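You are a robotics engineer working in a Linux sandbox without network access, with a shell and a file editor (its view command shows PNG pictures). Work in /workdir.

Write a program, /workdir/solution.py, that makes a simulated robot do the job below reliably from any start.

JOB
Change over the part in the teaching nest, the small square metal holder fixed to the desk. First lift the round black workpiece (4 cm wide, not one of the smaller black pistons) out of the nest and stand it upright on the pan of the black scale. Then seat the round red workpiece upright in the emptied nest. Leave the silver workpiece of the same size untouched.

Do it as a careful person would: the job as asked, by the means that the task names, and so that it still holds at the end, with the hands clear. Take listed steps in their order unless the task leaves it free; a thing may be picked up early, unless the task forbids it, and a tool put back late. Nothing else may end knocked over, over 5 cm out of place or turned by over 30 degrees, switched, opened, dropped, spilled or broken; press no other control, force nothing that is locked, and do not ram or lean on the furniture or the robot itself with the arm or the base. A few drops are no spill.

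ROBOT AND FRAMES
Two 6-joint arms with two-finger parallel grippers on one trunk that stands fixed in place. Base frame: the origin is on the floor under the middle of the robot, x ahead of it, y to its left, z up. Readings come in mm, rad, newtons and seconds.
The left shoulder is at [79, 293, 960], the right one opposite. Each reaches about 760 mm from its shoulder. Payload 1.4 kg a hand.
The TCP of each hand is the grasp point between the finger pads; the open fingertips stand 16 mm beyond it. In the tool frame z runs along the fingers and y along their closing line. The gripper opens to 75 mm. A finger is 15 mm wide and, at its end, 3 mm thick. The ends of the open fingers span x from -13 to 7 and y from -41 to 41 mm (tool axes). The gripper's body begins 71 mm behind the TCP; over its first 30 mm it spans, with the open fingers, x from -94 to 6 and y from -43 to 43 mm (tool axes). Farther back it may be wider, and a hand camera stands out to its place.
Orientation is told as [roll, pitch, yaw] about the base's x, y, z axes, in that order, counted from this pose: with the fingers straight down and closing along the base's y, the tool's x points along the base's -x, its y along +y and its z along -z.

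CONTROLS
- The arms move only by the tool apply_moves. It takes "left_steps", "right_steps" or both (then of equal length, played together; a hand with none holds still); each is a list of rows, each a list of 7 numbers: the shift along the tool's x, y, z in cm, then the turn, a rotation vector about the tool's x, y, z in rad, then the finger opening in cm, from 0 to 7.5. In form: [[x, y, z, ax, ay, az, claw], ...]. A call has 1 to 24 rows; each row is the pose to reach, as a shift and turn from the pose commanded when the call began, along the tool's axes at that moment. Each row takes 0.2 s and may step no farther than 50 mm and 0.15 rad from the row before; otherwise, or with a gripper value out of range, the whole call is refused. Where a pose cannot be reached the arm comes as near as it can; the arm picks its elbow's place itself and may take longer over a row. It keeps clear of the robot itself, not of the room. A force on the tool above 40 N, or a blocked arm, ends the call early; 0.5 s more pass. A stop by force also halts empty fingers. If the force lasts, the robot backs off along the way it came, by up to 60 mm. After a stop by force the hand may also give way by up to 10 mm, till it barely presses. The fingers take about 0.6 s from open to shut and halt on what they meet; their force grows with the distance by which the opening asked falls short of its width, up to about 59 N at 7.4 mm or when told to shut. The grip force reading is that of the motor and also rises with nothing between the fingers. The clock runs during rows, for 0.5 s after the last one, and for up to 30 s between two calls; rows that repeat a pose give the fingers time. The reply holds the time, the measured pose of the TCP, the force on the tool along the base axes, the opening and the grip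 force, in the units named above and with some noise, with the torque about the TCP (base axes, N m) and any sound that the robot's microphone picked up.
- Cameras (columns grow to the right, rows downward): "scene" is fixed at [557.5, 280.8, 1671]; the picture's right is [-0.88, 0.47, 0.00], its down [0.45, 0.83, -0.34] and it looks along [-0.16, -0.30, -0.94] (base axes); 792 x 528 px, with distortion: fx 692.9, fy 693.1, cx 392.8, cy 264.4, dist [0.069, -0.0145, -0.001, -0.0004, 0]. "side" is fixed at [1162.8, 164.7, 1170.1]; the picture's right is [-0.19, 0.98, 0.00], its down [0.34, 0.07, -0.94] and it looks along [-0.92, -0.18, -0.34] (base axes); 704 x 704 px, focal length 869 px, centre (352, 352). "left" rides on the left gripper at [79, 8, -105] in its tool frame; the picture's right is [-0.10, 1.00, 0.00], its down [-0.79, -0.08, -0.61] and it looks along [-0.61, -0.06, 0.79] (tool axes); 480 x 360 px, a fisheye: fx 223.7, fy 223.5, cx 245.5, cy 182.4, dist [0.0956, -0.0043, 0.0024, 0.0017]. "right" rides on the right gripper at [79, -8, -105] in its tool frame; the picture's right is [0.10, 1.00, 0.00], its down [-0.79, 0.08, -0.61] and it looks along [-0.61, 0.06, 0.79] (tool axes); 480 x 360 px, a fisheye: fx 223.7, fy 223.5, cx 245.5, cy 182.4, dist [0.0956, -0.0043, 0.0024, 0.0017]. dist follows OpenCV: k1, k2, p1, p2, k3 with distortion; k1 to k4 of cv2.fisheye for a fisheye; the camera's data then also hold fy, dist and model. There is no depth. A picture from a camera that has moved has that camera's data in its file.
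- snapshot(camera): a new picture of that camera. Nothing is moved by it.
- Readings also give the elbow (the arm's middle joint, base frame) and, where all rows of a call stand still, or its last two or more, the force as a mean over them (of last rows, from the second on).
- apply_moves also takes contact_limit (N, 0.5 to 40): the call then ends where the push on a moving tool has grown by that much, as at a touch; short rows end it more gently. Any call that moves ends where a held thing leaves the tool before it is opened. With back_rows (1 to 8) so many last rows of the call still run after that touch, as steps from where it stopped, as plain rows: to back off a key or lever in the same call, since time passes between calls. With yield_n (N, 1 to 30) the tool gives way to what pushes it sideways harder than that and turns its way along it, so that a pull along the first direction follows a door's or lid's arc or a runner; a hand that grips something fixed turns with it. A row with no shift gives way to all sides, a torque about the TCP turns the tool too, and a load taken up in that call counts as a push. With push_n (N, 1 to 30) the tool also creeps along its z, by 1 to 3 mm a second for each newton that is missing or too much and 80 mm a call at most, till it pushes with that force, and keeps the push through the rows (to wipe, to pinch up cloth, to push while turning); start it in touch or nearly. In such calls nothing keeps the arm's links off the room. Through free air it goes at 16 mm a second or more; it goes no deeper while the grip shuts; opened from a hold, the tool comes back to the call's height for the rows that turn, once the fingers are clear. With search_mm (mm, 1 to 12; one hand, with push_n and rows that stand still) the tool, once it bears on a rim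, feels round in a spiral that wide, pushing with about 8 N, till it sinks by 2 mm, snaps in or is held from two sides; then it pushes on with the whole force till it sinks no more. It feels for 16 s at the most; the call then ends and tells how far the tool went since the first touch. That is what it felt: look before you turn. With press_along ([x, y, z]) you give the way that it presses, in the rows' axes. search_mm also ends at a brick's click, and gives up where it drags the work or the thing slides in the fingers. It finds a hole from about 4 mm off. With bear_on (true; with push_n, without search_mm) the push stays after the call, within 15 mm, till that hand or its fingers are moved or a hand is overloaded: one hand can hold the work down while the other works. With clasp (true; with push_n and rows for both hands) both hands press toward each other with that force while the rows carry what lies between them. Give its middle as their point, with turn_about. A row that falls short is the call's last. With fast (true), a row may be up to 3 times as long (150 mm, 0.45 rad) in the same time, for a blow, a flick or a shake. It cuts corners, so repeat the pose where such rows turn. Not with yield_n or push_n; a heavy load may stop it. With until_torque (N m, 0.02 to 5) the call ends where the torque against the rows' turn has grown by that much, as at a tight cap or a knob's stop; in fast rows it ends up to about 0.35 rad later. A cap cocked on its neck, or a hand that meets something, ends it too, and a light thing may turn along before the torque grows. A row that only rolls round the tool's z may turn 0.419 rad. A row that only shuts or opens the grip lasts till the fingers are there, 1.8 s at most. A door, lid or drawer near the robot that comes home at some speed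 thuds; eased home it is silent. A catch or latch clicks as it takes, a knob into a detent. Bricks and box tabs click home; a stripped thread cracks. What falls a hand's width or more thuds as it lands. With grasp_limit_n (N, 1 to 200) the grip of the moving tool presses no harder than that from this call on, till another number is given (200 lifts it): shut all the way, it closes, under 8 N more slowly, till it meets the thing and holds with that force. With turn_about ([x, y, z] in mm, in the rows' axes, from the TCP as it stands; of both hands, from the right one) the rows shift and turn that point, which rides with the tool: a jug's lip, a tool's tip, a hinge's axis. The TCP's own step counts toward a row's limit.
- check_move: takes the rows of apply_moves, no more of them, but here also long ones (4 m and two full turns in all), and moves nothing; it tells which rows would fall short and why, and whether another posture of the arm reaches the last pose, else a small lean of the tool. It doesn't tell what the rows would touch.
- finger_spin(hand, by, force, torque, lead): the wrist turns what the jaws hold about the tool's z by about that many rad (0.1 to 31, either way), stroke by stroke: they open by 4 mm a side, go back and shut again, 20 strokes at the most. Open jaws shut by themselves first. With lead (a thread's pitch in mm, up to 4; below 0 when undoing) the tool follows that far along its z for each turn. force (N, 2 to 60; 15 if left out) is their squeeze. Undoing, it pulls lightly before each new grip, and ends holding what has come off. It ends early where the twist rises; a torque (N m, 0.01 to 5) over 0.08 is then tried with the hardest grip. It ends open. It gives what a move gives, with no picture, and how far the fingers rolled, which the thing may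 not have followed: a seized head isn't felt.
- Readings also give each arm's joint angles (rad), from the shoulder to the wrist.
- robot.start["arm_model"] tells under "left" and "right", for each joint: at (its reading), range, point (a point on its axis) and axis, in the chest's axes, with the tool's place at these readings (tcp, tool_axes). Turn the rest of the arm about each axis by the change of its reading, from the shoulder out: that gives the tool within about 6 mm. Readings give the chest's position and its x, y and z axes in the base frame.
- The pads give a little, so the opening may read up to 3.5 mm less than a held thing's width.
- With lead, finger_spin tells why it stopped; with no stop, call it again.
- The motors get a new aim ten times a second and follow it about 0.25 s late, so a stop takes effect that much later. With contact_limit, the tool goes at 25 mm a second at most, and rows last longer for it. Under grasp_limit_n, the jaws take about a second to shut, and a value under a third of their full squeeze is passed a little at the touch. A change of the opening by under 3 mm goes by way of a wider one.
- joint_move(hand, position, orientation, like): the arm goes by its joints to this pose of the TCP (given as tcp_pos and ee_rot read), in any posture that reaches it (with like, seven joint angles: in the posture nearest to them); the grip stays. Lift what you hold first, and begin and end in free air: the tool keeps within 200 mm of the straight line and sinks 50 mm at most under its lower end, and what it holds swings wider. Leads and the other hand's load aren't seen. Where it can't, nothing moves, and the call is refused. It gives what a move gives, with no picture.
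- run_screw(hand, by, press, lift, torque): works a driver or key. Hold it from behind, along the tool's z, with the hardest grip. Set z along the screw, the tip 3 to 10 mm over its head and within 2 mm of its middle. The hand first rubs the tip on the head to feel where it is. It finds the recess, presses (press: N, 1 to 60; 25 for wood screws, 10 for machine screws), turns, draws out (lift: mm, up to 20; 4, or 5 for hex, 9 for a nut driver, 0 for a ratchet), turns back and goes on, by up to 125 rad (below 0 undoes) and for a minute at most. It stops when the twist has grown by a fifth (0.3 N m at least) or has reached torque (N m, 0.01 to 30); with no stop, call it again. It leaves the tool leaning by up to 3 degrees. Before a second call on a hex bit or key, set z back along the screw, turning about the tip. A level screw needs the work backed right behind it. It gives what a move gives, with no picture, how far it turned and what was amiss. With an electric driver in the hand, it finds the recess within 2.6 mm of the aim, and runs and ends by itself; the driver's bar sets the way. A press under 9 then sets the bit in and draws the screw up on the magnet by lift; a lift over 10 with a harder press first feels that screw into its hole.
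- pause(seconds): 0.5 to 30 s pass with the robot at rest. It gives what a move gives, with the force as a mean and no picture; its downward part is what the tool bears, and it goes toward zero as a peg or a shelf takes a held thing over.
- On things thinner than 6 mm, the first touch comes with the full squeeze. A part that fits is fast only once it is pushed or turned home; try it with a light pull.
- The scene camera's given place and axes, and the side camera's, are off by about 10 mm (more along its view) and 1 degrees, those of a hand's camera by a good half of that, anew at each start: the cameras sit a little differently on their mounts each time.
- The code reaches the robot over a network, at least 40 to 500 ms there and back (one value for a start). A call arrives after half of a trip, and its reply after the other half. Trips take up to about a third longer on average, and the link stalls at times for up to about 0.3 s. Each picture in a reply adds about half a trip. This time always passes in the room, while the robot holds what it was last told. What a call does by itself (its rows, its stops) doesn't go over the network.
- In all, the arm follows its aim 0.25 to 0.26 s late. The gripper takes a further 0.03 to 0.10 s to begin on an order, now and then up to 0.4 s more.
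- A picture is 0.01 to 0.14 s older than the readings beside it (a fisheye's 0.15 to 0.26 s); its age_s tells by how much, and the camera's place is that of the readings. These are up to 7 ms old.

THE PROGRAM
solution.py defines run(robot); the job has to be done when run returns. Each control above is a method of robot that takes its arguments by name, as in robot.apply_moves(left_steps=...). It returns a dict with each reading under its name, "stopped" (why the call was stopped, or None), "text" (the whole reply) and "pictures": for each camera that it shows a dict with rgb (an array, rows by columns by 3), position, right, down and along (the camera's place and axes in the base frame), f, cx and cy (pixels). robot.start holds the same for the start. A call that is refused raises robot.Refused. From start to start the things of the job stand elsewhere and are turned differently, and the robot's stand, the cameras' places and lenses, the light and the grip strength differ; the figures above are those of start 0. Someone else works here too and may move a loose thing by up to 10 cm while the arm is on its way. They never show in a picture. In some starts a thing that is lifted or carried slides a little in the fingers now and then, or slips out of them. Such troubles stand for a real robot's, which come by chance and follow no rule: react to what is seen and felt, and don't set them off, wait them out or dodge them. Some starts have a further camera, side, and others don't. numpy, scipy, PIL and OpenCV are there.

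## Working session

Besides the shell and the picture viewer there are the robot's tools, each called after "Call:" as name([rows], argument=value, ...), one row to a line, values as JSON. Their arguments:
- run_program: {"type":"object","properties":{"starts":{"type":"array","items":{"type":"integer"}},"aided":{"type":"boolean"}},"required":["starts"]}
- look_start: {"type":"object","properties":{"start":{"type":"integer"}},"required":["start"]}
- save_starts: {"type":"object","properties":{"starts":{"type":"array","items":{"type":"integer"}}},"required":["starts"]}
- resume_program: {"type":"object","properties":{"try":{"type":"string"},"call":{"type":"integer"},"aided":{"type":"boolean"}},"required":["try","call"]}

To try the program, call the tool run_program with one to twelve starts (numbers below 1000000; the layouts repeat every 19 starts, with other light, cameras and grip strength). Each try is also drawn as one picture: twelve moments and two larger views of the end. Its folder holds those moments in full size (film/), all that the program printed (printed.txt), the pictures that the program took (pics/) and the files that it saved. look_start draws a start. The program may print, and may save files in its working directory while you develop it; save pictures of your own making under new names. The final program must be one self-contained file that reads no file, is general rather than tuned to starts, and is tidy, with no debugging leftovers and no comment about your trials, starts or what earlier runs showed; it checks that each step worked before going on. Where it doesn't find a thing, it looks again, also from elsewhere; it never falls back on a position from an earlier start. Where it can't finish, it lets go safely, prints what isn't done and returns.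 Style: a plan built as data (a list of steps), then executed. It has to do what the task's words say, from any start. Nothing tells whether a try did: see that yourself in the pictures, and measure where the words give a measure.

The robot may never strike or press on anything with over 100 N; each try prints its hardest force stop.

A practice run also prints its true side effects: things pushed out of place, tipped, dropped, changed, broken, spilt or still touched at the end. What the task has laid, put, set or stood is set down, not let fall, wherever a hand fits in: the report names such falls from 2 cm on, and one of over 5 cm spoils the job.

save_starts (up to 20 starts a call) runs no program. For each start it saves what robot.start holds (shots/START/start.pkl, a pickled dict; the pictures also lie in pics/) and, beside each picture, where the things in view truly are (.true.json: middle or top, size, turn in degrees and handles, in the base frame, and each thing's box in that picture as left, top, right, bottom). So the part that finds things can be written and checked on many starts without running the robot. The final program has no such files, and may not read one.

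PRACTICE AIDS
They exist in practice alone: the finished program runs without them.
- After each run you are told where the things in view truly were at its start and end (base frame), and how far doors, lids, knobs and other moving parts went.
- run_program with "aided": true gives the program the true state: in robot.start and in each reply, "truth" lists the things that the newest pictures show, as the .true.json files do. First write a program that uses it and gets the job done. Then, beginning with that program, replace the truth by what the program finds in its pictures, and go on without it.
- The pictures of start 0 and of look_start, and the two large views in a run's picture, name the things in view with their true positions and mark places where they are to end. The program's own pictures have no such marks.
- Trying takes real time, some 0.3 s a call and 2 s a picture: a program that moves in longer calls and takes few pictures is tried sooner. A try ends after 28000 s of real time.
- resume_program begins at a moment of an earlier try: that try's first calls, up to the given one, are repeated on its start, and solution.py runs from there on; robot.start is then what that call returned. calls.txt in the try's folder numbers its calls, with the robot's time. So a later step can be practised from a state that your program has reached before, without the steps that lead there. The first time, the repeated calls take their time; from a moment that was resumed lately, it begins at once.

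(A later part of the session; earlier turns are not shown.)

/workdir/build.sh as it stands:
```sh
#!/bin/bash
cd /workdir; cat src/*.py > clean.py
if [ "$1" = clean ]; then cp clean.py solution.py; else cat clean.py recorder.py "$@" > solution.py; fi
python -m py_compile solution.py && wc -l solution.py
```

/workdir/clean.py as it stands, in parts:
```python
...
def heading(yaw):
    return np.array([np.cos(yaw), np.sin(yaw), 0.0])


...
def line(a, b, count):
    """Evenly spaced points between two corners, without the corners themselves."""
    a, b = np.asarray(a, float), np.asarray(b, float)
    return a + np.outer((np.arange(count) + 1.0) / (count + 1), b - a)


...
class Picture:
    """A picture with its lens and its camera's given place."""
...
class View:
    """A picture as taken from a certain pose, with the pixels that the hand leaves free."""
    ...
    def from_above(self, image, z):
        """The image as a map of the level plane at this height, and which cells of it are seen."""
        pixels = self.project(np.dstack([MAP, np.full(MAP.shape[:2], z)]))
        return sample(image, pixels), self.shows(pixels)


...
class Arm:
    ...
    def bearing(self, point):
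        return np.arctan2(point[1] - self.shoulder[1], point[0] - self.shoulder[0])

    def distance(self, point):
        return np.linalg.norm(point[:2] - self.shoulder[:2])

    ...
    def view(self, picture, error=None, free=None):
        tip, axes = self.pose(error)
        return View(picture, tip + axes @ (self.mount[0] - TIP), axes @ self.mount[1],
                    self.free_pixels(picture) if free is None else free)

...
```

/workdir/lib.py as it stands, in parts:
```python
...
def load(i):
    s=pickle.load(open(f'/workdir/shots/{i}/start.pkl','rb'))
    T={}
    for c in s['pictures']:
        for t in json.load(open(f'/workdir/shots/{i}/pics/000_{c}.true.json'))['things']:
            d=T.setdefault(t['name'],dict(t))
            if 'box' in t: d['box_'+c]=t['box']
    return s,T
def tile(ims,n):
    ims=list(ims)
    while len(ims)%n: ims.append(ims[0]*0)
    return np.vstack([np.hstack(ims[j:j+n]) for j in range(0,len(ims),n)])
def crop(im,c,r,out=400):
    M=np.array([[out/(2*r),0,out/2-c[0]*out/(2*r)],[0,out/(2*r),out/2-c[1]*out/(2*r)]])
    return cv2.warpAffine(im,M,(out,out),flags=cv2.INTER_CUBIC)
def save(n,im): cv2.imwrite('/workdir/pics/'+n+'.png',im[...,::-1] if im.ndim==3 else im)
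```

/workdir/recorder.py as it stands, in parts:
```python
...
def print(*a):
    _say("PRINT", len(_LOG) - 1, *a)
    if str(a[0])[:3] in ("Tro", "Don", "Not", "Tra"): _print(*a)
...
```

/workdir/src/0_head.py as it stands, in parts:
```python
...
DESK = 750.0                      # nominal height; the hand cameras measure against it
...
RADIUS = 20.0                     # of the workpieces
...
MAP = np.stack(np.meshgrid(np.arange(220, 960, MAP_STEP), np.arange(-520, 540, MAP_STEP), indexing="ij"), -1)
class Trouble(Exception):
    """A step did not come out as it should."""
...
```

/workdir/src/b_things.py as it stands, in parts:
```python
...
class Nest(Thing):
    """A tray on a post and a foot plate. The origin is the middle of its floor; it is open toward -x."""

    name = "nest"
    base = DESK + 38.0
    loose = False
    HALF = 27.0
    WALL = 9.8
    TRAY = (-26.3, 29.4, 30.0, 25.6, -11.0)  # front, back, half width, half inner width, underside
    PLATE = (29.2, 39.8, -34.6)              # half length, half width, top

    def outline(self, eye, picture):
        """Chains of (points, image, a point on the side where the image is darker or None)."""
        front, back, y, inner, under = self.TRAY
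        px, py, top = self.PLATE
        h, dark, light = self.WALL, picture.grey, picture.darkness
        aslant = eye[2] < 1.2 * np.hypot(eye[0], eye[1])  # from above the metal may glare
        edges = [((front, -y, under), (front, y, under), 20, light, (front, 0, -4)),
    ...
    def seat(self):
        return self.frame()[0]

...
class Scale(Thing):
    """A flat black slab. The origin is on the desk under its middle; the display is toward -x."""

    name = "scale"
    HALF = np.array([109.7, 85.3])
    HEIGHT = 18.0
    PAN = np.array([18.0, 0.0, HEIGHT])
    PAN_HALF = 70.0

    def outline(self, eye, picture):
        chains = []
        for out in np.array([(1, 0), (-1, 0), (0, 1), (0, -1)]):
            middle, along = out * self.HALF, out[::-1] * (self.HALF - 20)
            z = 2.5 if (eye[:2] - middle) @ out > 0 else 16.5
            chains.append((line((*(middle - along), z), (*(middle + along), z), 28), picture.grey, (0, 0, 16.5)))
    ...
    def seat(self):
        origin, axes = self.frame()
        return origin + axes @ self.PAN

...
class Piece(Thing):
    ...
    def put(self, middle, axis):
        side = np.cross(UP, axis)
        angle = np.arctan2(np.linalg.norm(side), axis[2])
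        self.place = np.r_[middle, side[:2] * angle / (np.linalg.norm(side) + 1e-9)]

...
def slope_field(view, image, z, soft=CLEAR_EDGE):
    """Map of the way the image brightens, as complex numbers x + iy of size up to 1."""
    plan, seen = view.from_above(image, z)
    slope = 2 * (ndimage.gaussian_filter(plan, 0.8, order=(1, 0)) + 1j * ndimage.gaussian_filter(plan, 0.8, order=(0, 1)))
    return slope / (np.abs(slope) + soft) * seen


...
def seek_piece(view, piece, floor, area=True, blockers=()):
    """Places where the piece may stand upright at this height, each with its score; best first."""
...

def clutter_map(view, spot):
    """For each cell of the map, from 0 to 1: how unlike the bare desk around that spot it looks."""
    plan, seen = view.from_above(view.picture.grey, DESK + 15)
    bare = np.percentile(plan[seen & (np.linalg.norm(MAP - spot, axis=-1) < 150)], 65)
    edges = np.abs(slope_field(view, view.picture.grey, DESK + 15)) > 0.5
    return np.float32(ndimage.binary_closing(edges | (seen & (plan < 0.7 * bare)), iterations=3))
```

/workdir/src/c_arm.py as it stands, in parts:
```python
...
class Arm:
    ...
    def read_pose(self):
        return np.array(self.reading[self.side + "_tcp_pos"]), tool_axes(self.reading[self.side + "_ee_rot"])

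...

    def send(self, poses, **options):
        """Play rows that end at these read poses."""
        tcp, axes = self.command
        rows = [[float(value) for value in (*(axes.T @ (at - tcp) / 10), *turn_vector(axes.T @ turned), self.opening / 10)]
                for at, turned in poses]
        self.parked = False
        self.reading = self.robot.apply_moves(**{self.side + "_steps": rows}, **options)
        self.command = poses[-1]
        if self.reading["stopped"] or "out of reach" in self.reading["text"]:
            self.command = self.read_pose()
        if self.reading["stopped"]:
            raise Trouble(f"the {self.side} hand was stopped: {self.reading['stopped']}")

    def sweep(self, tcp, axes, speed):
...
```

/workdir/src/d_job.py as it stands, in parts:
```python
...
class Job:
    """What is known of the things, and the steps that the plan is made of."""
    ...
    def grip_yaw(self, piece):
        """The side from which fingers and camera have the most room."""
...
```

```bash
cd /workdir; cat src/d_job.py; cat recorder.py
```

```text
# ---------------------------------------------------------------- the job

# How far a look trusts what is known: doubt of places (mm), doubt of the hand's axes (rad), search (pixels).
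FIRST_SIGHT, NEARER, NEAR, CLOSE_UP = (18, 0.05, 45), (8, 0.03, 18), (5, 0.02, 10), (3, 0.012, 7)
TOWARD_PIECE = [(80, 90, FIRST_SIGHT), (30, 48, NEARER), (4, 22, NEAR)]  # mm short of the grip, mm above it, look
VANTAGES = [("left", 420, 60), ("right", 420, -120), ("left", 330, 200), ("left", 520, 200), ("right", 500, -300)]
GRIP_HEIGHT = 14.5            # of the fingertips above a piece's underside, so that they stay over the nest's walls
GRIP_OPENING = 54.0           # keeps the fingers off the nest's higher back wall
LOOSE_OPENING = 44.5          # frees a piece, yet fits between the nest's walls
EASY_LEAN = np.radians(40.0)  # leaves the camera well above the things on the desk
MOST_SETBACKS = 10


class Job:
    """What is known of the things, and the steps that the plan is made of."""

    def __init__(self, robot):
        self.robot = robot
        self.arms = {side: Arm(robot, side) for side in ("left", "right")}
        self.arm = self.arms["left"]
        self.nest, self.scale = Nest(), Scale()
        self.black, self.red = Piece("black", 22.5), Piece("red", 25.0)
        self.clutter = None     # map of what stands around the piece that was found last
        self.taken_from = None  # the hand's error, place and axes when it took its load

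    def use(self, arm):
        if arm is not self.arm:
            self.arm.park()
        self.arm = arm
        arm.learn_mount()

    def clear_hands(self):
        for arm in self.arms.values():
            arm.park()

    # -- finding

    def views(self):
        """Views of the desk to search: from the fixed camera, then from the hands."""
        self.clear_hands()
        for _ in range(2):
            yield View(Picture(self.robot.snapshot(camera="scene")["pictures"]["scene"]))
        for side, x, y in VANTAGES:
            self.use(self.arms[side])
            self.arm.opening = 75.0
            self.arm.glide(np.array([x, y, DESK + 170.0]), leaning(0, np.radians(10)))
            yield self.arm.view(self.arm.snapshot())

    def survey(self):
        nest = scale = None
        for view in self.views():
            nest = nest or seek_nest(view, self.nest, self.black)
            scale = seek_scale(view, self.scale) if scale is None else scale
            if nest and scale is not None:
                self.nest.place, self.black.place, self.scale.place = np.r_[nest[1][:2], nest[0][2]], nest[1], scale
                return
        raise Trouble("no picture shows the " + ("scale" if nest else "nest with the black workpiece"))

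    def locate(self, piece):
        """Search the nest, the scale and the desk for the piece."""
        for view in self.views():
            moved = seek_scale(view, self.scale)
            self.scale.place = self.scale.place if moved is None else moved
            floors = [(self.nest.base, self.nest.bears), (self.scale.seat()[2], self.scale.bears),
                      (DESK, lambda spots: ~self.nest.bears(spots) & ~self.scale.bears(spots))]
            found = []
            for floor, bears in floors:
                piece.on_scale = floor == self.scale.seat()[2]
                for place, score in seek_piece(view, piece, floor, bears(MAP)):
                    if piece is self.black and self.scale.at_corner(place[:3]):
                        score -= 0.25  # the scale's corners are round and black as well
                    if score > 0.45 and bears(place[:2]):
                        found.append((score, place, piece.on_scale))
            print(piece.name, [(np.round(entry[1][:3]), round(float(entry[0]), 2)) for entry in found])
            if found:
                _, piece.place, piece.on_scale = max(found, key=lambda entry: entry[0])
                self.clutter = clutter_map(view, piece.place[:2]) * (not piece.on_scale)
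                self.clutter[ndimage.binary_dilation(self.nest.bears(MAP), iterations=3)] = 2
                return
        raise Trouble(f"no picture shows the {piece.name}")

    def find(self, piece, goal):
        if piece.place is None:
            self.locate(piece)
        piece.delivered = piece.delivered and goal.seats(piece)

    def look(self, spreads, trust):
        """Take the hand's true pose and the places of these things from a picture by the hand."""
        arm, (doubt, turn_doubt, reach) = self.arm, trust
        blockers = [thing for thing in (self.nest, self.black, self.red) if thing.place is not None]
        if all(isinstance(thing, Piece) for thing in spreads):
            turn_doubt = 0.015  # one small piece tells little about the hand's axes
        for wider in (1, 2):
            picture = arm.snapshot()
            if arm.load:
                self.check_grip()
                arm.see_load(picture)
            if arm.measure(picture, spreads, (wider * doubt, turn_doubt), min(wider * reach, 60), blockers):
                return
        raise Trouble(f"the {next(iter(spreads)).name} isn't where it was")

    # -- picking up

    def holds(self):
        return abs(self.arm.gap() - 2 * RADIUS + 1) < 4

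    def check_grip(self):
        if not self.holds():
            raise Trouble(f"the fingers don't hold the {self.arm.load.name}")

    def grip_yaw(self, piece):
        """The side from which fingers and camera have the most room."""
        arm, spot = self.arm, piece.place[:3]
        straight = arm.bearing(spot)
        if self.nest.bears(spot[:2]):
            return np.clip(straight, self.nest.place[2] - 0.47, self.nest.place[2] + 0.47)

        def cost(yaw):
            along, across = np.moveaxis((MAP - spot[:2]) @ turn(yaw * UP)[:2, :2], 2, 0)
            fingers = self.clutter[(np.abs(along + 7) < 17) & (np.abs(np.abs(across) - 36) < 7)].mean()
            camera = np.mean(self.clutter[np.hypot(along + 135, across) < 28].tolist() or 0)
            awkward = not arm.reaches(spot, leaning(yaw, EASY_LEAN + 0.1), 0.55)
            return fingers + 0.2 * camera + abs(yaw - straight) * (0.06 + awkward)

        return min(straight + np.radians(np.arange(-80, 81, 10)), key=cost)

    def pick(self, piece, goal):
        if piece.delivered:
            return
        self.use(min(self.arms.values(), key=lambda arm: max(arm.distance(piece.place), arm.distance(goal.seat()))))
        arm, yaw = self.arm, self.grip_yaw(piece)
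        grip, spreads = piece.foot() + GRIP_HEIGHT * UP, {piece: [0] * 5}
        if self.nest.bears(grip[:2]):
            grip[2] -= 2.0
            spreads[self.nest] = [4, 4, 0]
        arm.rise_to(TRAVEL)
        arm.opening = GRIP_OPENING
        for short, above, trust in TOWARD_PIECE:
            stop = grip - short * heading(yaw) + above * UP
            arm.glide(stop, leaning(yaw, arm.lean_to_reach(stop, yaw, arm.lean_to_reach(grip, yaw, EASY_LEAN))))
            self.look(spreads, trust)
            grip[:2] = piece.place[:2]
        axes = leaning(yaw, arm.lean_to_reach(grip + 15 * UP, yaw, EASY_LEAN))
        for allowed in (2.0, 3.0, 4.0):
            arm.steer(grip, axes, [1.3, 1.3, 1.5])
            self.look(spreads, CLOSE_UP)
            grip[:2] = piece.place[:2]
            if np.abs(arm.pose()[0] - grip).max() < allowed:
                return self.lift(piece)
        raise Trouble(f"the fingers don't get down beside the {piece.name}")

    def lift(self, piece):
        arm = self.arm
        arm.set_opening(LOOSE_OPENING)
        arm.set_opening(24.0)
        tip, axes = arm.pose()
        piece.put((TIP + (piece.place[:3] - tip) @ axes) * [1, 0, 1], -axes[2] * [1, 0, 1])
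        arm.load, arm.hold, piece.place, piece.on_scale = piece, piece.place, None, False
        self.taken_from = arm.error, tip, axes
        self.check_grip()
        arm.rise_to(self.nest.base + GRIP_HEIGHT + 30)
        arm.see_load(arm.snapshot())
        self.check_grip()

    # -- setting down

    def landing(self, goal, short=0.0, above=0.0):
        """The hand's pose with its load over the goal's seat, as upright as the reach allows.

        short is toward the goal's front, where the nest is open.
        """
        arm, seat = self.arm, goal.seat()
        middle, turned = arm.load.frame(arm.hold)
        down, yaw = turned[:, 2], arm.bearing(seat)
        upright = np.clip(np.arctan2(down[0], down[2]), np.radians(25), np.radians(46))
        axes = leaning(yaw, arm.lean_to_reach(seat + (GRIP_HEIGHT + 15) * UP, yaw, upright))
        rim = RADIUS * np.linalg.norm((axes @ down)[:2])
        underside = seat - short * goal.frame()[1][:, 0] + (above + rim) * UP
        return underside - axes @ (middle + arm.load.height / 2 * down - TIP), axes

    def put(self, piece, goal):
        if piece.delivered:
            return
        arm, spreads = self.arm, {goal: [0, 0, 0.05 * goal.loose]}
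        tip, axes = self.landing(goal, 0, self.nest.base + 42 - goal.seat()[2])
        arm.glide(tip - 62 * heading(arm.bearing(tip)), axes, 12.0)
        self.look(spreads, FIRST_SIGHT)
        arm.glide(*self.landing(goal, 4, 33), 12.0)
        self.look(spreads, NEARER)
        for allowed in goal.LEEWAY * np.array([1.0, 1.3, 1.6, 2.0]):
            arm.steer(*self.landing(goal, 3.5, 19), [2.0, 1.5, 3.0])
            self.look(spreads, CLOSE_UP)
            if arm.steer(*self.landing(goal, 3, 5), [3.0, 2.5, 4.0], 5.0):
                self.look(spreads, CLOSE_UP)
                arm.steer(*self.landing(goal, 0.5, 3), [1.3, 1.3, 5.0], 3.0)
                arm.touch_down(*self.landing(goal))
                self.look(spreads, CLOSE_UP)
                miss = arm.pose()[0] - self.landing(goal)[0]
                print("down", miss)
                if np.abs(miss).max() < allowed:
                    piece.put(goal.seat() + [*miss[:2], piece.height / 2], UP)
                    piece.on_scale, piece.delivered = goal is self.scale, True
                    return self.release()
        raise Trouble(f"the {piece.name} doesn't go down on the {goal.name}")

    def release(self):
        self.arm.load = None
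        self.arm.set_opening(LOOSE_OPENING)
        self.arm.rise_to(self.arm.pose()[0][2] + 26)

    def check(self, piece, goal):
        """See the piece in its place: by the hand if that is still there, else from above."""
        try:
            self.look({piece: [5, 5, 2, 0, 0], goal: [0, 0, 0]}, NEAR)
        except Trouble:
            self.locate(piece)
        print("left", goal.local(piece.foot()))
        if not goal.seats(piece):
            piece.delivered = False
            raise Trouble(f"the {piece.name} doesn't stand right on the {goal.name}")

    def confirm(self, piece, goal):
        self.locate(piece)
        if not goal.seats(piece):
            raise Trouble(f"the {piece.name} has left its place on the {goal.name}")

    def recover(self):
        """Empty the hand and get it clear: a piece that is still held goes back to where it was taken."""
        arm = self.arm
        arm.settle()
        if arm.load and self.holds():
            arm.error, tip, axes = self.taken_from
            arm.rise_to(self.nest.base + GRIP_HEIGHT + 30)
            arm.glide(np.array([tip[0], tip[1], self.nest.base + GRIP_HEIGHT + 40]), axes, 12.0)
            arm.steer(tip + 6 * UP, axes, [1.5, 1.5, 4.0])
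            arm.touch_down(tip, axes)
        if arm.opening < LOOSE_OPENING and (self.holds() or not arm.load):
            self.release()
        arm.load = None
        arm.rise_to(self.nest.base + 50)


def make_plan(job):
    """The steps: what each is called, what it does, with what, and where to go on after trouble in it."""
    out, into = (job.black, job.scale), (job.red, job.nest)
    return [("find the nest and the scale", job.survey, (), 0),
            ("find the black workpiece", job.find, out, 1),
            ("lift the black workpiece out of the nest", job.pick, out, 1),
            ("stand the black workpiece on the scale", job.put, out, 1),
            ("check the black workpiece on the scale", job.check, out, 1),
            ("find the red workpiece", job.find, into, 5),
            ("pick up the red workpiece", job.pick, into, 5),
            ("seat the red workpiece in the nest", job.put, into, 5),
            ("check the red workpiece in the nest", job.check, into, 5),
            ("see that the black workpiece is still on the scale", job.confirm, out, 1),
            ("see that the red workpiece is still in the nest", job.confirm, into, 5),
            ("draw the hands back", job.clear_hands, (), 11)]


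def run(robot):
    job = Job(robot)
    plan, index, setbacks = make_plan(job), 0, 0

    def attempt(title, action, arguments=()):
        try:
            action(*arguments)
            return True
        except (Trouble, robot.Refused) as trouble:
            print(f"Trouble in '{title}': {trouble}")
            return False

    while index < len(plan) and setbacks < MOST_SETBACKS:
        title, action, arguments, retry = plan[index]
        if attempt(title, action, arguments):
            index += 1
            continue
        attempt("get clear", job.recover)
        if arguments:
            arguments[0].place = None
        index, setbacks = retry, setbacks + 1
    attempt("draw the hands back", job.clear_hands)
    print("Not done: " + "; ".join(step[0] for step in plan[index:]) if plan[index:] else "Done.")


# ---- practice recorder (not part of the final file)
import pickle, traceback, time
np.set_printoptions(precision=1, suppress=True, linewidth=200)
_LOG, _TXT = [], []
def _say(*a): _TXT.append(" ".join(str(x) for x in a))
class _Rec:
    def __init__(s, r): s._r = r; s.start = r.start; s.Refused = r.Refused; _LOG.append(dict(r.start, kind="start"))
    def __getattr__(s, n):
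        def f(**k):
            r = getattr(s._r, n)(**k); _LOG.append(dict(r, kind=n, args=k))
            if r.get("stopped"): _say("   STOP", len(_LOG) - 1, r["stopped"])
            for l in r["text"].splitlines():
                if "sound" in l.lower() or "out of reach" in l: _say("   TEXT", len(_LOG) - 1, l[:200])
            return r
        return f
def _wrap(cls, n, after):
    if not hasattr(cls, n): return
    f = getattr(cls, n)
    def g(s, *a, **k):
        i = len(_LOG); r = f(s, *a, **k); after(s, a, r, i); return r
    setattr(cls, n, g)
def _m(s, a, r, i):
    _LOG[-1]["fit"] = dict(side=s.side, error=s.error, mount=s.mount, hold=s.hold, load=s.load and s.load.colour, ok=r, places={t.name: t.place for t in a[1]})
    _say(i - 1, "measure", s.side, [t.name[:5] for t in a[1]], r, np.round(np.array(getattr(s, "scores", 0)) * 100), "err", s.error[:3], np.degrees(s.error[3:]), "tip", s.pose()[0], np.degrees(yaw_and_lean(s.pose()[1])), [t.place[:2] for t in a[1]])
_wrap(Arm, "measure", _m)
_wrap(Arm, "see_load", lambda s, a, r, i: _say(i - 1, "load", round(float(getattr(s, "load_score", 0)), 2), s.hold[:3], np.degrees(s.hold[3:]), "gap", s.gap()))
_wrap(Arm, "steer", lambda s, a, r, i: _say(i, "steer", r, len(_LOG) - i, "miss", s.pose()[0] - a[0], "lead", s.command[0] - s.read_pose()[0]))
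_wrap(Arm, "glide", lambda s, a, r, i: _say(i, "glide", a[0], "miss", s.pose()[0] - a[0]))
_wrap(Arm, "touch_down", lambda s, a, r, i: _say(i, "touch", r, len(_LOG) - i, "miss", s.pose()[0] - a[0], np.diff([x[s.side + "_tcp_pos"][2] for x in _LOG[i:] if s.side + "_tcp_pos" in x])))
_wrap(Arm, "fit_mount", lambda s, a, r, i: _say(i - 1, "mount", s.side, r[0][0], round(float(r[1]), 2)))
_wrap(Job, "grip_yaw", lambda s, a, r, i: _say("PRINT", i, "yaw off", np.round(np.degrees(r - s.arm.bearing(a[0].place)))))
_run = run
_print = print
def print(*a):
    _say("PRINT", len(_LOG) - 1, *a)
    if str(a[0])[:3] in ("Tro", "Don", "Not", "Tra"): _print(*a)
def run(robot):
    try: _run(_Rec(robot))
    except Exception: print(traceback.format_exc())
    finally:
        pickle.dump(_LOG, open("log.pkl", "wb")); open("log.txt", "w").write("\n".join(_TXT) + "\n")
```

```bash
cd /workdir; python - <<'E'
import re
p='src/b_things.py'; s=open(p).read()
s=s.replace('''    HALF = 27.0
    WALL = 9.8
''','''    HALF = 27.0
    LEEWAY = 3.0  # how far from the seat a piece may be set down
    WALL = 9.8
''').replace('''    HEIGHT = 18.0
    PAN =''','''    LEEWAY = 9.0
    HEIGHT = 18.0
    PAN =''')
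open(p,'w').write(s)
p='src/d_job.py'; s=open(p).read()
s=s.replace("if np.abs(miss).max() < allowed:\n                    piece.put(goal","if np.abs(miss[:2]).max() < allowed and abs(miss[2]) < min(allowed, 5.0):\n                    piece.put(goal")
open(p,'w').write(s)
E
./build.sh; cat runs/011_start7/log.txt; python calls.py 011_start7 left 24 36; cat brief.py calls.py
```

```text
1133 solution.py
6 glide [400. 300. 880.] miss [-3.4  1.8  1.9]
11 mount left [ 75.1  10.2 -97.6] 0.95
PRINT 12 yaw off 0.0
12 glide [617.9  98.1 890.5] miss [0.3 1.9 4.1]
14 measure left ['black', 'nest'] True [80. 81.] err [ 5.8 -7.7 -4.1] [-0.6  2.7  2.7] tip [623.4  92.7 890.2] [-20.9  43.5] [array([693.2,  70.9]), array([693.3,  71. ])]
15 glide [665.   81.1 848.5] miss [ 0.7 -1.3  7. ]
17 measure left ['black', 'nest'] True [80. 77.] err [  5.6 -10.4  -5.2] [-0.4  2.9  3. ] tip [665.4  77.1 854.5] [-20.4  43. ] [array([693.2,  70.9]), array([693.1,  71. ])]
18 glide [689.4  72.2 822.5] miss [-0.3 -1.1  3.9]
21 measure left ['black', 'nest'] True [71. 76.] err [  4.7 -10.7  -6.3] [-0.6  3.   3.1] tip [690.8  69.9 830.1] [-19.8  41.9] [array([693.2,  70.9]), array([693. ,  71.4])]
22 steer True 3 miss [0.8 0.5 1.4] lead [-0.4  1.2 -7.1]
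26 measure left ['black', 'nest'] True [75. 68.] err [ 3.6 -9.9 -6.6] [-0.6  3.   3. ] tip [692.9  72.2 801.4] [-19.8  41.2] [array([693.2,  70.9]), array([692.4,  71.5])]
29 glide [687.1  74.2 844.5] miss [ -3.5   0.2 -14.9]
31 load 0.5 [ 9.6 -0.  16.2] [ 0.  41.6] gap 24.0
PRINT 31 Trouble in 'lift the black workpiece out of the nest': the fingers don't hold the black workpiece
   STOP 33 stopped in row 1 (left hand): the held thing left the tool; the commanded pose is now the measured one
PRINT 33 Trouble in 'find the black workpiece': the left hand was stopped: stopped in row 1 (left hand): the held thing left the tool; the commanded pose is now the measured one
36 glide [677.   76.8 872.2] miss [ -0.7   0.2 -13.5]
PRINT 39 black workpiece [(array([683.,  74., 799.]), 0.86)]
PRINT 40 yaw off 0.0
40 glide [607.5 101.  890.5] miss [-0.6  2.3  2.5]
42 measure left ['black', 'nest'] True [67. 80.] err [ 9.7 -4.7 -5.7] [1.  2.6 2.7] tip [613.1 107.8 894.2] [-20.5  40.3] [array([682.7,  73.6]), array([693.7,  70.8])]
43 glide [654.5  83.9 848.5] miss [2.4 1.8 6.1]
45 measure left ['black', 'nest'] True [74. 75.] err [ 7.5 -6.7 -5.7] [0.6 2.2 2.8] tip [654.9  83.7 854.8] [-20.   41.4] [array([682.7,  73.6]), array([693.6,  70.8])]
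46 glide [679.   75.  822.5] miss [2.8 0.9 6.7]
49 measure left ['black', 'nest'] True [75. 73.] err [ 6.4 -8.5 -6.2] [0.5 2.3 2.7] tip [680.8  73.  829.3] [-19.8  40.9] [array([682.7,  73.6]), array([693.5,  71.1])]
50 steer True 5 miss [ 1.   0.1 -0.7] lead [-1.8  0.7 -9.4]
56 measure left ['black', 'nest'] True [76. 63.] err [  5.6 -10.2  -6. ] [-0.6  3.   3. ] tip [682.8  72.2 800.2] [-19.6  39.4] [array([682.7,  73.6]), array([692.9,  71.2])]
59 glide [677.1  73.8 844.5] miss [ -3.7   0.7 -16.2]
61 load 0.91 [ 7.1 -0.6 16.4] [ 0.2 38.9] gap 38.7
62 glide [601.8 -35.5 844.6] miss [ -2.3   3.9 -13.1]
64 load 0.9 [ 7.5 -0.3 15.8] [ 0.1 38.7] gap 38.7
64 measure left ['scale'] True [69.] err [  5.6 -10.2  -9.8] [-0.6  2.5  2.9] tip [599.7 -31.7 827.8] [-31.5  46.5] [array([637.4, -72.4])]
65 glide [650.4 -71.6 815.6] miss [-0.5  2.3  3.1]
68 load 0.82 [ 7.6 -0.3 15.6] [-0.3 38.8] gap 38.7
68 measure left ['scale'] True [84.] err [  5.6 -10.2 -11. ] [-0.4  3.8  2.4] tip [650.  -69.8 818.7] [-31.9  47. ] [array([627.9, -72.8])]
PRINT 68 Traceback (most recent call last):
  File "solution.py", line 1128, in run
    try: _run(_Rec(robot))
         ~~~~^^^^^^^^^^^^^
  File "solution.py", line 1080, in run
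    if attempt(title, action, arguments):
       ~~~~~~~^^^^^^^^^^^^^^^^^^^^^^^^^^
  File "solution.py", line 1072, in attempt
    action(*arguments)
    ~~~~~~^^^^^^^^^^^^
  File "solution.py", line 996, in put
    for allowed in goal.LEEWAY * np.array([1.0, 1.3, 1.6, 2.0]):
                   ^^^^^^^^^^^
AttributeError: 'Scale' object has no attribute 'LEEWAY'

24 apply 35.4 [684.4  83.8 824.8] [ -3.5 -44.1 -15.6] [ 1.6 -1.   0.8] 53.9 0.2
25 pause 36.6 [684.4  83.9 824.7] [ -3.5 -44.1 -15.6] [ 2.  -0.9  0.2] 53.9 0.1
27 apply 38.7 [684.9  83.5 824. ] [ -3.5 -44.2 -15.6] [-8.8  2.5  0.3] 43.9 0.1
28 apply 40.0 [686.6  83.  824.4] [ -3.6 -44.5 -15.6] [ 6.9 -2.5  2.1] 38.6 54.2
29 apply 42.2 [675.3  86.  853. ] [ -3.4 -43.1 -15.7] [-3.5  1.  -2.2] 24.0 0.0
30 pause 43.4 [675.4  86.  853.4] [ -3.4 -43.1 -15.7] [-0.3  1.1 -2. ] 24.0 0.0
32 pause 45.1 [675.1  85.8 853.5] [ -3.4 -43.2 -15.7] [-1.9  1.2 -2.1] 24.0 0.1
33 apply 46.0 [674.6  85.9 853.3] [ -3.4 -43.1 -15.8] [-0.2  0.3 -0.2] 24.0 0.0
34 pause 47.2 [674.6  85.9 853.3] [ -3.4 -43.1 -15.8] [-0.7  0.5 -0.6] 24.0 0.0
35 apply 48.5 [675.8  85.8 857.5] [ -3.4 -43.4 -15.7] [-7.3  1.7 -0.3] 44.1 0.1
import sys,glob,re
import numpy as np
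for f in sorted(glob.glob(f'/workdir/runs/{sys.argv[1]}*/log.txt')):
    T=open(f).read().splitlines();sc={};st=[];fails=[]
    for l in T:
        m=re.match(r"(\d+) measure \w+ \[(.*?)\] (\w+) \[(.*?)\]",l)
        if m:
            if m[3]=='True':
                for n,v in zip(m[2].replace("'",'').split(', '),m[4].split()): sc.setdefault(n[:3],[]).append(float(v))
            else: fails.append(m[1])
        m=re.match(r"(\d+) steer (\w+) (\d+)",l)
        if m: st.append(m[3]+('' if m[2]=='True' else '!'))
    print(f.split('/')[-2],{k:int(min(v)) for k,v in sc.items()},'fails',*fails,'| steer',*st)
    print('    ',' | '.join(re.sub(r'array|workpiece|\s+(?=\s)|[(),]','',l[6:])[:75] for l in T if l.startswith('PRINT') and 'Done' not in l and 'yaw off 0' not in l and 'yaw off -0' not in l),*[l[:70] for l in T if 'TEXT' in l])
import pickle,numpy as np,sys,glob
np.set_printoptions(precision=1,suppress=True,linewidth=200)
L=pickle.load(open(glob.glob(f'/workdir/runs/{sys.argv[1]}*/log.pkl')[0],'rb'));s=sys.argv[2]
for i in range(int(sys.argv[3]),int(sys.argv[4])):
    r=L[i]
    if s+'_tcp_pos' in r: print(i,r['kind'][:5],r['time'],np.array(r[s+'_tcp_pos']),np.degrees(r[s+'_ee_rot']),np.array(r[s+'_force']),r[s+'_finger_gap'],r[s+'_finger_force'])
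```

Call:
run_program(starts=[2])

```text
start 2: the program ran to its end; ended at 200 s after 135 calls; force stops 0; side effects: none; picture: runs/012_start2/film.png
truly, at the start (base frame, mm): black workpiece middle [685.0, 30.0, 799.0], turned 84.0 degrees; parts scale pan top [648.0, -105.0, 768.0], turned -90.0 degrees; red workpiece middle [467.0, 51.0, 762.0], turned -68.0 degrees; teaching nest on the desk top [685.0, 35.0, 788.0], turned -90.0 degrees; silver workpiece middle [428.0, 214.0, 762.0], turned 90.0 degrees; parts scale tare button middle [544.0, -160.0, 769.0], slid to -0.0 (shut 0.0, open 2.0); parts scale middle [630.0, -105.0, 759.0], turned -90.0 degrees
truly, at the end (base frame, mm): black workpiece middle [653.0, -104.0, 779.0], turned 77.0 degrees; parts scale pan top [648.0, -105.0, 768.0], turned -90.0 degrees; red workpiece middle [682.0, 34.0, 800.0], turned -115.0 degrees; teaching nest on the desk top [685.0, 35.0, 788.0], turned -90.0 degrees; silver workpiece middle [428.0, 214.0, 762.0], turned 90.0 degrees; parts scale tare button middle [544.0, -160.0, 769.0], slid to -0.0 (shut 0.0, open 2.0)
truly, parts that move: parts scale tare button slides from 0 (shut) to 2 (open) mm: -0 at the start, -0 to -0 on the way, -0 at the end; feed key slides from 0 (shut) to 2 (open) mm: -0 at the start, -0 to -0 on the way, -0 at the end; swing key slides from 0 (shut) to 2 (open) mm: -0 at the start, -0 to -0 on the way, -0 at the end
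Trouble in 'pick up the red workpiece': the red workpiece isn't where it was
Done.
```

```bash
cd /workdir; python - <<'E'
p='src/c_arm.py'; s=open(p).read()
s=s.replace('''        self.command = poses[-1]
        if self.reading["stopped"] or "out of reach" in self.reading["text"]:
            self.command = self.read_pose()
        if self.reading["stopped"]:
            raise Trouble(f"the {self.side} hand was stopped: {self.reading['stopped']}")
''','''        self.command, stopped = poses[-1], self.reading["stopped"]
        if stopped or "out of reach" in self.reading["text"]:
            self.command = self.read_pose()
        if stopped and "left the tool" in stopped and self.load is None:  # late word of a slip
            self.send(poses)
        elif stopped:
            raise Trouble(f"the {self.side} hand was stopped: {stopped}")
''').replace("def send(self, poses, **options):","def send(self, poses):").replace('''**{self.side + "_steps": rows}, **options)''','''**{self.side + "_steps": rows})''')
open(p,'w').write(s)
E
grep -n "send(" src/*.py; ./build.sh; cut -c1-210 runs/012_start2/log.txt
```

```text
src/c_arm.py:92:    def send(self, poses):
src/c_arm.py:103:            self.send(poses)
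src/c_arm.py:115:            self.send(poses[first:first + 24])
src/c_arm.py:173:        self.send([self.command] * 2)
src/c_arm.py:176:            self.send([self.command] * 2)
1135 solution.py
6 glide [ 400. -300.  880.] miss [-2.9 -1.2  2.7]
11 mount right [  85.5   -8.3 -104.6] 0.97
PRINT 12 yaw off -2.0
12 glide [594.   -5.6 890.5] miss [-0.4 -1.5  5. ]
14 measure right ['black', 'nest'] True [84. 71.] err [-24.7  -7.    1.9] [ 0.8  0.5 -3.6] tip [569.  -14.7 897.2] [27.7 49.8] [array([665.7,  29.9]), array([665.5,  34.2])]
15 glide [638.9  16.6 848.5] miss [-1.8  0.4  6.1]
17 measure right ['black', 'nest'] True [87. 67.] err [-23.   -3.2  -0.5] [ 0.4  0.5 -3.8] tip [638.6  20.8 851.9] [27.  56.1] [array([665.7,  29.9]), array([665.7,  34.8])]
18 glide [662.2  28.1 822.5] miss [-0.2  3.6  8.3]
20 measure right ['black', 'nest'] True [79. 63.] err [-22.   -2.2  -1. ] [ 0.6  0.4 -3.8] tip [663.2  32.7 830.5] [26.6 55.8] [array([665.7,  29.9]), array([666. ,  35.1])]
21 steer True 2 miss [-0.7 -0.6  1.3] lead [-0.  -1.5 -5.9]
24 measure right ['black', 'nest'] True [68. 54.] err [-22.   -3.   -1.9] [ 0.8  0.4 -3.6] tip [665.1  28.3 801.1] [26.  54.8] [array([665.7,  29.9]), array([665.5,  34.9])]
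27 glide [656.9  24.3 844.5] miss [ -4.8   0.4 -16.3]
29 load 0.9 [ 5.5  0.2 17. ] [-1.4 50.7] gap 38.4
30 glide [ 566.8 -126.4  842.5] miss [ -3.9   0.  -11. ]
32 load 0.95 [ 6.2 -0.  15.8] [-1.1 50.9] gap 38.4
32 measure right ['scale'] True [95.] err [-22.   -3.   -1.3] [-0.   0.4 -2.8] tip [ 562.7 -126.2  832. ] [18.9 44.7] [array([ 604.9, -105.3])]
33 glide [ 619.5 -105.4  813.2] miss [-0.4 -1.4  2.5]
35 load 0.95 [ 6.9  0.1 14.7] [-0.7 51.2] gap 38.4
35 measure right ['scale'] True [96.] err [-22.   -3.    0.6] [ 0.8  0.4 -3.4] tip [ 619.3 -107.   817.6] [18.7 45.8] [array([ 610.7, -104.4])]
36 steer True 2 miss [-1.5 -0.5  1.5] lead [ 3.1  2.3 -1.2]
39 load 0.93 [ 6.6  0.  15.3] [-0.5 51.1] gap 38.4
39 measure right ['scale'] True [98.] err [-22.   -3.    0.2] [ 0.8  0.4 -3.5] tip [ 625.7 -104.4  800.2] [18.8 45.8] [array([ 611.5, -104.1])]
40 steer True 4 miss [0.6 0.3 1.3] lead [ 0.5  0.1 -6.4]
45 load 0.91 [ 6.9  0.1 14.7] [-0.7 51.3] gap 38.4
45 measure right ['scale'] True [96.] err [-22.   -3.   -0.1] [ 0.8  0.5 -3.5] tip [ 628.1 -103.5  786.1] [19.  46.2] [array([ 612.2, -106.1])]
46 steer True 3 miss [ 0.   1.1 -1.3] lead [ 1.8 -2.3 -1. ]
49 touch None 2 miss [ 0.  -0.6  1.2] [-0.1]
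52 load 0.73 [ 6.7  0.1 15.1] [ 0.6 49.2] gap 38.4
52 measure right ['scale'] True [97.] err [-22.   -3.   -0.1] [ 0.9  0.4 -3.6] tip [ 632.2 -106.5  781.3] [18.6 46. ] [array([ 612.5, -107. ])]
PRINT 52 down [0.7 0.2 1.8]
54 glide [ 625.  -109.   819.3] miss [ 2.   0.7 -7. ]
57 measure right ['black', 'scale'] True [82. 95.] err [-22.   -3.   -0.3] [ 1.   0.7 -3.8] tip [ 626.6 -107.8  811.8] [18.7 45.7] [array([ 634.9, -104.9]), array([ 612.5, -107. ])]
PRINT 57 left [22.4  2.1 17. ]
58 glide [ 616.2 -111.4  867. ] miss [ -2.    0.4 -12.8]
PRINT 61 red workpiece [(array([445.,  53., 762.]), 0.97)]
62 glide [400. 300. 880.] miss [-2.4  2.6  2.4]
67 mount left [  79.2    5.8 -105.6] 0.9
PRINT 68 yaw off -80.0
68 glide [476.2 126.8 854.5] miss [1.9 2.9 2.5]
71 measure left ['red w'] True [95.] err [0.  0.  7.7] [ 1.3 -0.7 -1. ] tip [477.7 129.7 864.9] [-112.3   40.1] [array([463.7,  37.4])]
72 glide [475.3  65.1 812.5] miss [4.  0.8 5.7]
74 measure left ['red w'] False [2.] err [0.  0.  7.7] [ 1.3 -0.7 -1. ] tip [479.   66.  817.9] [-112.5   39.9] [array([463.7,  37.4])]
76 measure left ['red w'] False [6.] err [0.  0.  7.7] [ 1.3 -0.7 -1. ] tip [478.9  65.9 817.8] [-112.6   39.9] [array([463.7,  37.4])]
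PRINT 76 Trouble in 'pick up the red workpiece': the red workpiece isn't where it was
78 glide [481.3  71.9 850. ] miss [-2.2 -1.4 -3.3]
79 glide [480.6  74.2 867. ] miss [-4.4 -1.4 -9.4]
PRINT 83 red workpiece [(array([403.,  98., 762.]), 0.96)]
PRINT 84 yaw off 50.0
84 glide [327.5  71.3 854.5] miss [-1.4  3.5  1.1]
86 measure left ['red w'] True [95.] err [ 0.   0.  -3.3] [ 0.2  0.6 -0.2] tip [325.7  74.9 844.6] [19.4 38.2] [array([431.2,  81. ])]
87 glide [402.9  71.  812.5] miss [-2.2  1.2  0.7]
89 measure left ['red w'] True [97.] err [ 0.   0.  -3.4] [-0.4  1.5  0.4] tip [400.5  72.3 813.1] [19.5 39.4] [array([427.1,  86.5])]
90 glide [423.3  85.2 786.5] miss [ 0.9 -3.   6.4]
92 measure left ['red w'] True [96.] err [ 0.  0. -4.] [-0.8  1.8  0.8] tip [424.1  82.3 792.3] [19.8 40.3] [array([425.4,  87.6])]
93 steer True 4 miss [0.8 0.  0.6] lead [-2.1  2.1 -5.5]
98 measure left ['red w'] True [96.] err [ 0.   0.  -4.3] [-0.9  2.6  0.8] tip [426.   87.6 764.6] [20.  38.6] [array([424.6,  87.6])]
101 glide [410.5  82.  844.5] miss [ -3.2   3.3 -10.6]
103 load 0.98 [ 8.9 -0.3 16.4] [ 0.3 38.4] gap 38.5
104 glide [609.3  59.8 845. ] miss [-1.3 -0.8  2.4]
106 load 0.93 [ 9.  -0.4 16.3] [ 0.6 38.2] gap 38.5
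106 measure left ['nest'] True [71.] err [-24.   10.3  -6.4] [ 1.9  3.3 -0.6] tip [583.6  68.6 845.2] [-24.3  40.8] [array([665.5,  34.9])]
107 glide [661.   35.7 838.1] miss [-1.4  2.4  1.2]
110 load 0.96 [ 8.7 -0.3 16.7] [ 1.  38.6] gap 38.5
110 measure left ['nest'] True [68.] err [-21.9  11.3  -9.4] [ 1.4  3.6 -0.8] tip [662.4  38.8 838.3] [-23.   46.6] [array([665.5,  34.9])]
111 steer True 2 miss [-0.8 -0.3 -1.3] lead [ 0.6 -1.7 -2.3]
114 load 0.95 [ 9.1 -0.3 16.5] [ 0.5 38.3] gap 38.5
114 measure left ['nest'] True [66.] err [-21.6  11.6  -9.4] [ 1.4  3.6 -0.8] tip [660.9  35.7 822.5] [-23.6  45.9] [array([665.5,  34.9])]
115 steer True 2 miss [-1.3  0.1  3.1] lead [ 1.6 -1.5 -2.9]
118 load 0.93 [ 8.9 -0.4 16.6] [ 1.  37.8] gap 38.5
118 measure left ['nest'] True [67.] err [-22.   11.8  -9.4] [ 1.6  3.6 -0.8] tip [660.4  35.7 813.3] [-23.6  45.4] [array([665.5,  34.9])]
119 steer True 2 miss [-0.6 -0.1 -0.9] lead [ 1.6 -0.8 -2.8]
121 touch None 3 miss [ 0.2 -0.4  0. ] [ 0.1 -0.9]
125 load 0.81 [ 8.6 -0.5 16.7] [ 0.8 38.7] gap 38.5
125 measure left ['nest'] True [65.] err [-22.7  10.   -9.5] [ 1.7  3.6 -0.6] tip [664.5  33.7 805.1] [-24.   46.2] [array([665.5,  34.9])]
PRINT 125 down [-0.4 -2.2  0.5]
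127 glide [657.6  36.5 838.8] miss [ -2.7  -0.3 -15.2]
130 measure left ['red w', 'nest'] True [87. 67.] err [-22.3   9.8 -10.5] [ 1.4  3.8 -0.7] tip [655.6  37.1 822.4] [-23.8  44.8] [array([663.4,  33.7]), array([665.5,  34.9])]
PRINT 130 left [-2.1 -1.2 -0.2]
131 glide [647.4  40.7 867. ] miss [ 0.6  0.3 -9.8]
PRINT 134 black workpiece [(array([ 631., -104.,  779.]), 0.9)]
PRINT 135 red workpiece [(array([663.,  34., 800.]), 0.98)]
PRINT 135 Done.
```

View /workdir/runs/012_start2/film.png

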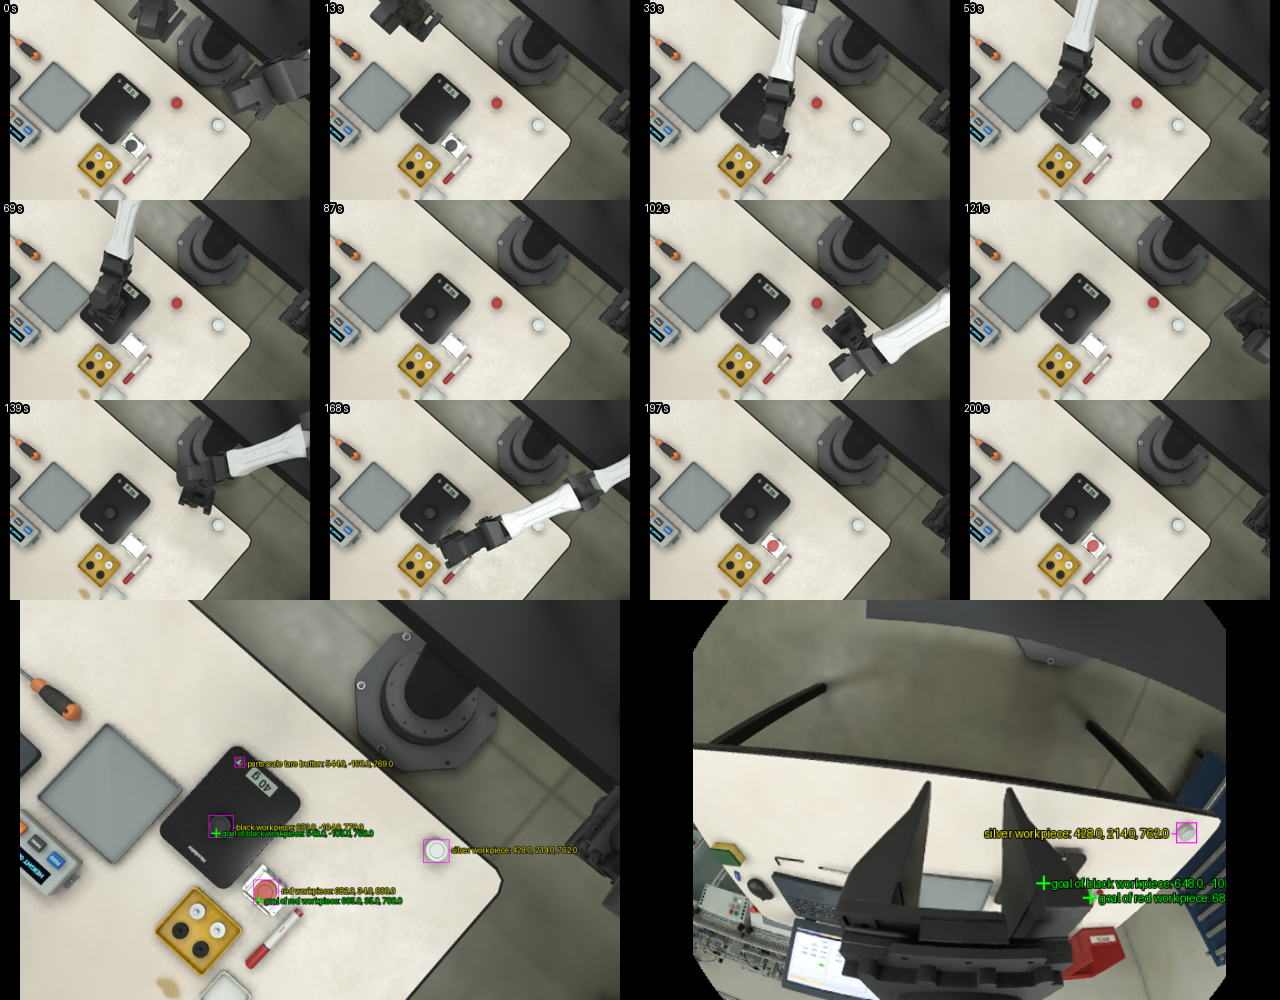

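```bash
cd /workdir; cat dev.py lib.py | head -70; cat t_scene.py; ls shots | tr '\n' ' '
```

```text
from lib import *
import glob as _g
exec(compile(''.join(open(f).read() for f in sorted(_g.glob('/workdir/src/*.py'))),'/workdir/clean.py','exec'))
open('/workdir/clean.py','w').write(''.join(open(f).read() for f in sorted(_g.glob('/workdir/src/*.py'))))
np.set_printoptions(precision=2,suppress=True,linewidth=190)
def show(pic,edges,c,r,o=500,flip=True):
    im=crop(np.uint8(np.clip(pic.rgb/220,0,1)**.7*255),c,r,o).copy()
    for px,_,_,vis in edges.chains:
        for p in px[np.broadcast_to(vis,len(px))]: cv2.circle(im,tuple(np.int32(((p-c)*o/2/r+o/2)*8)),8,(0,255,0),-1,cv2.LINE_AA,3)
    return im[::-1,::-1].copy() if flip else im
import pickle,json,glob,cv2
import numpy as np
def load(i):
    s=pickle.load(open(f'/workdir/shots/{i}/start.pkl','rb'))
    T={}
    for c in s['pictures']:
        for t in json.load(open(f'/workdir/shots/{i}/pics/000_{c}.true.json'))['things']:
            d=T.setdefault(t['name'],dict(t))
            if 'box' in t: d['box_'+c]=t['box']
    return s,T
def tile(ims,n):
    ims=list(ims)
    while len(ims)%n: ims.append(ims[0]*0)
    return np.vstack([np.hstack(ims[j:j+n]) for j in range(0,len(ims),n)])
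def crop(im,c,r,out=400):
    M=np.array([[out/(2*r),0,out/2-c[0]*out/(2*r)],[0,out/(2*r),out/2-c[1]*out/(2*r)]])
    return cv2.warpAffine(im,M,(out,out),flags=cv2.INTER_CUBIC)
def save(n,im): cv2.imwrite('/workdir/pics/'+n+'.png',im[...,::-1] if im.ndim==3 else im)
from dev import *
import sys,time
for i in (map(int,sys.argv[1:]) if sys.argv[1:] else range(20)):
    s,T=load(i);t=time.time();v=View(Picture(s['pictures']['scene']))
    sc=Scale();n=Nest();b=Piece('black',22.5);r=Piece('red',25.)
    a=seek_scale(v,sc);bs=seek_piece(v,b,n.base);c=seek_nest(v,n,b);d=seek_piece(v,r,DESK)
    tn=T['teaching nest on the desk']['top']
    if c: b.place=c[1];ns=draw_things(v,{n:c[0]},[b]).agreement()
    print(i,'scale',None if a is None else np.round(a-[*T['parts scale']['centre'][:2],0],2),'nest',c and (np.round(c[0]-[*tn[:2],0],2),np.round(c[1][:2]-T['black workpiece']['centre'][:2],1),round(float(ns),2)),np.array([x[1] for x in bs[:2]]),'red',d and np.round(d[0][0][:2]-T['red workpiece']['centre'][:2]),np.array([x[1] for x in d[:2]]),round(time.time()-t,1))
0 1 10 11 12 13 14 15 16 17 18 19 2 3 4 5 6 7 8 9 
```

```bash
cd /workdir; python - <<'E'
p='src/b_things.py'; s=open(p).read()
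i=s.index('def clutter_map')
s=s[:i]+'''def clutter_map(view, piece):
    """The cells of the map where the desk around the piece is not bare."""
    plan, seen = view.from_above(view.picture.grey, DESK + 15)
    away = np.linalg.norm(MAP - piece.place[:2], axis=-1)
    bare = np.percentile(plan[seen & (away < 150)], 80)
    edges = np.abs(slope_field(view, view.picture.grey, DESK + 15)) > 0.5
    blots, _ = ndimage.label(ndimage.binary_closing((edges | ~seen | (plan < 0.7 * bare)) & (away > RADIUS + 11), iterations=3))
    beyond_desk = np.isin(blots, blots[4])
    return np.float32((blots > 0) & ~beyond_desk)
'''
open(p,'w').write(s)
p='src/d_job.py'; s=open(p).read()
s=s.replace("clutter_map(view, piece.place[:2])","clutter_map(view, piece)")
open(p,'w').write(s)
E
cat > t_clut.py <<'E'
from dev import *
import sys
class R: pass
ims=[]
for i in range(20):
    s,T=load(i);v=View(Picture(s['pictures']['scene']))
    r=R();r.start=s;j=Job(r)
    d=seek_piece(v,j.red,DESK)
    if not d: continue
    j.red.place=d[0][0];j.nest.place=np.r_[T['teaching nest on the desk']['top'][:2],0]
    j.clutter=clutter_map(v,j.red)
    j.arm=min(j.arms.values(), key=lambda arm: max(arm.distance(j.red.place), arm.distance(j.nest.seat())))
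    y=j.grip_yaw(j.red);print(i,j.arm.side,round(np.degrees(y-j.arm.bearing(j.red.place))),end=' | ')
    im=np.uint8(np.clip(v.from_above(v.picture.rgb,DESK+15)[0],0,255));im[j.clutter>0,2]=255
    c=np.int32((j.red.place[:2]-MAP[0,0])/2)[::-1];cv2.line(im,tuple(c),tuple(np.int32(c-67*heading(y)[1::-1])),(0,160,0),2)
    ims.append(crop(im,c,110,240))
save('a',tile(ims,6))
E
python t_clut.py
```

```text
0 left 20 | 1 left 40 | 2 left 50 | 3 left -40 | 4 left 40 | 5 left -60 | 6 left -50 | 7 left -40 | 8 right 10 | 9 right 0 | 10 right -10 | 11 left -50 | 12 left 0 | 13 right 0 | 14 left -10 | 15 left 0 | 16 right 0 | 17 left -40 | 18 right 20 | 19 left 20 | 
```

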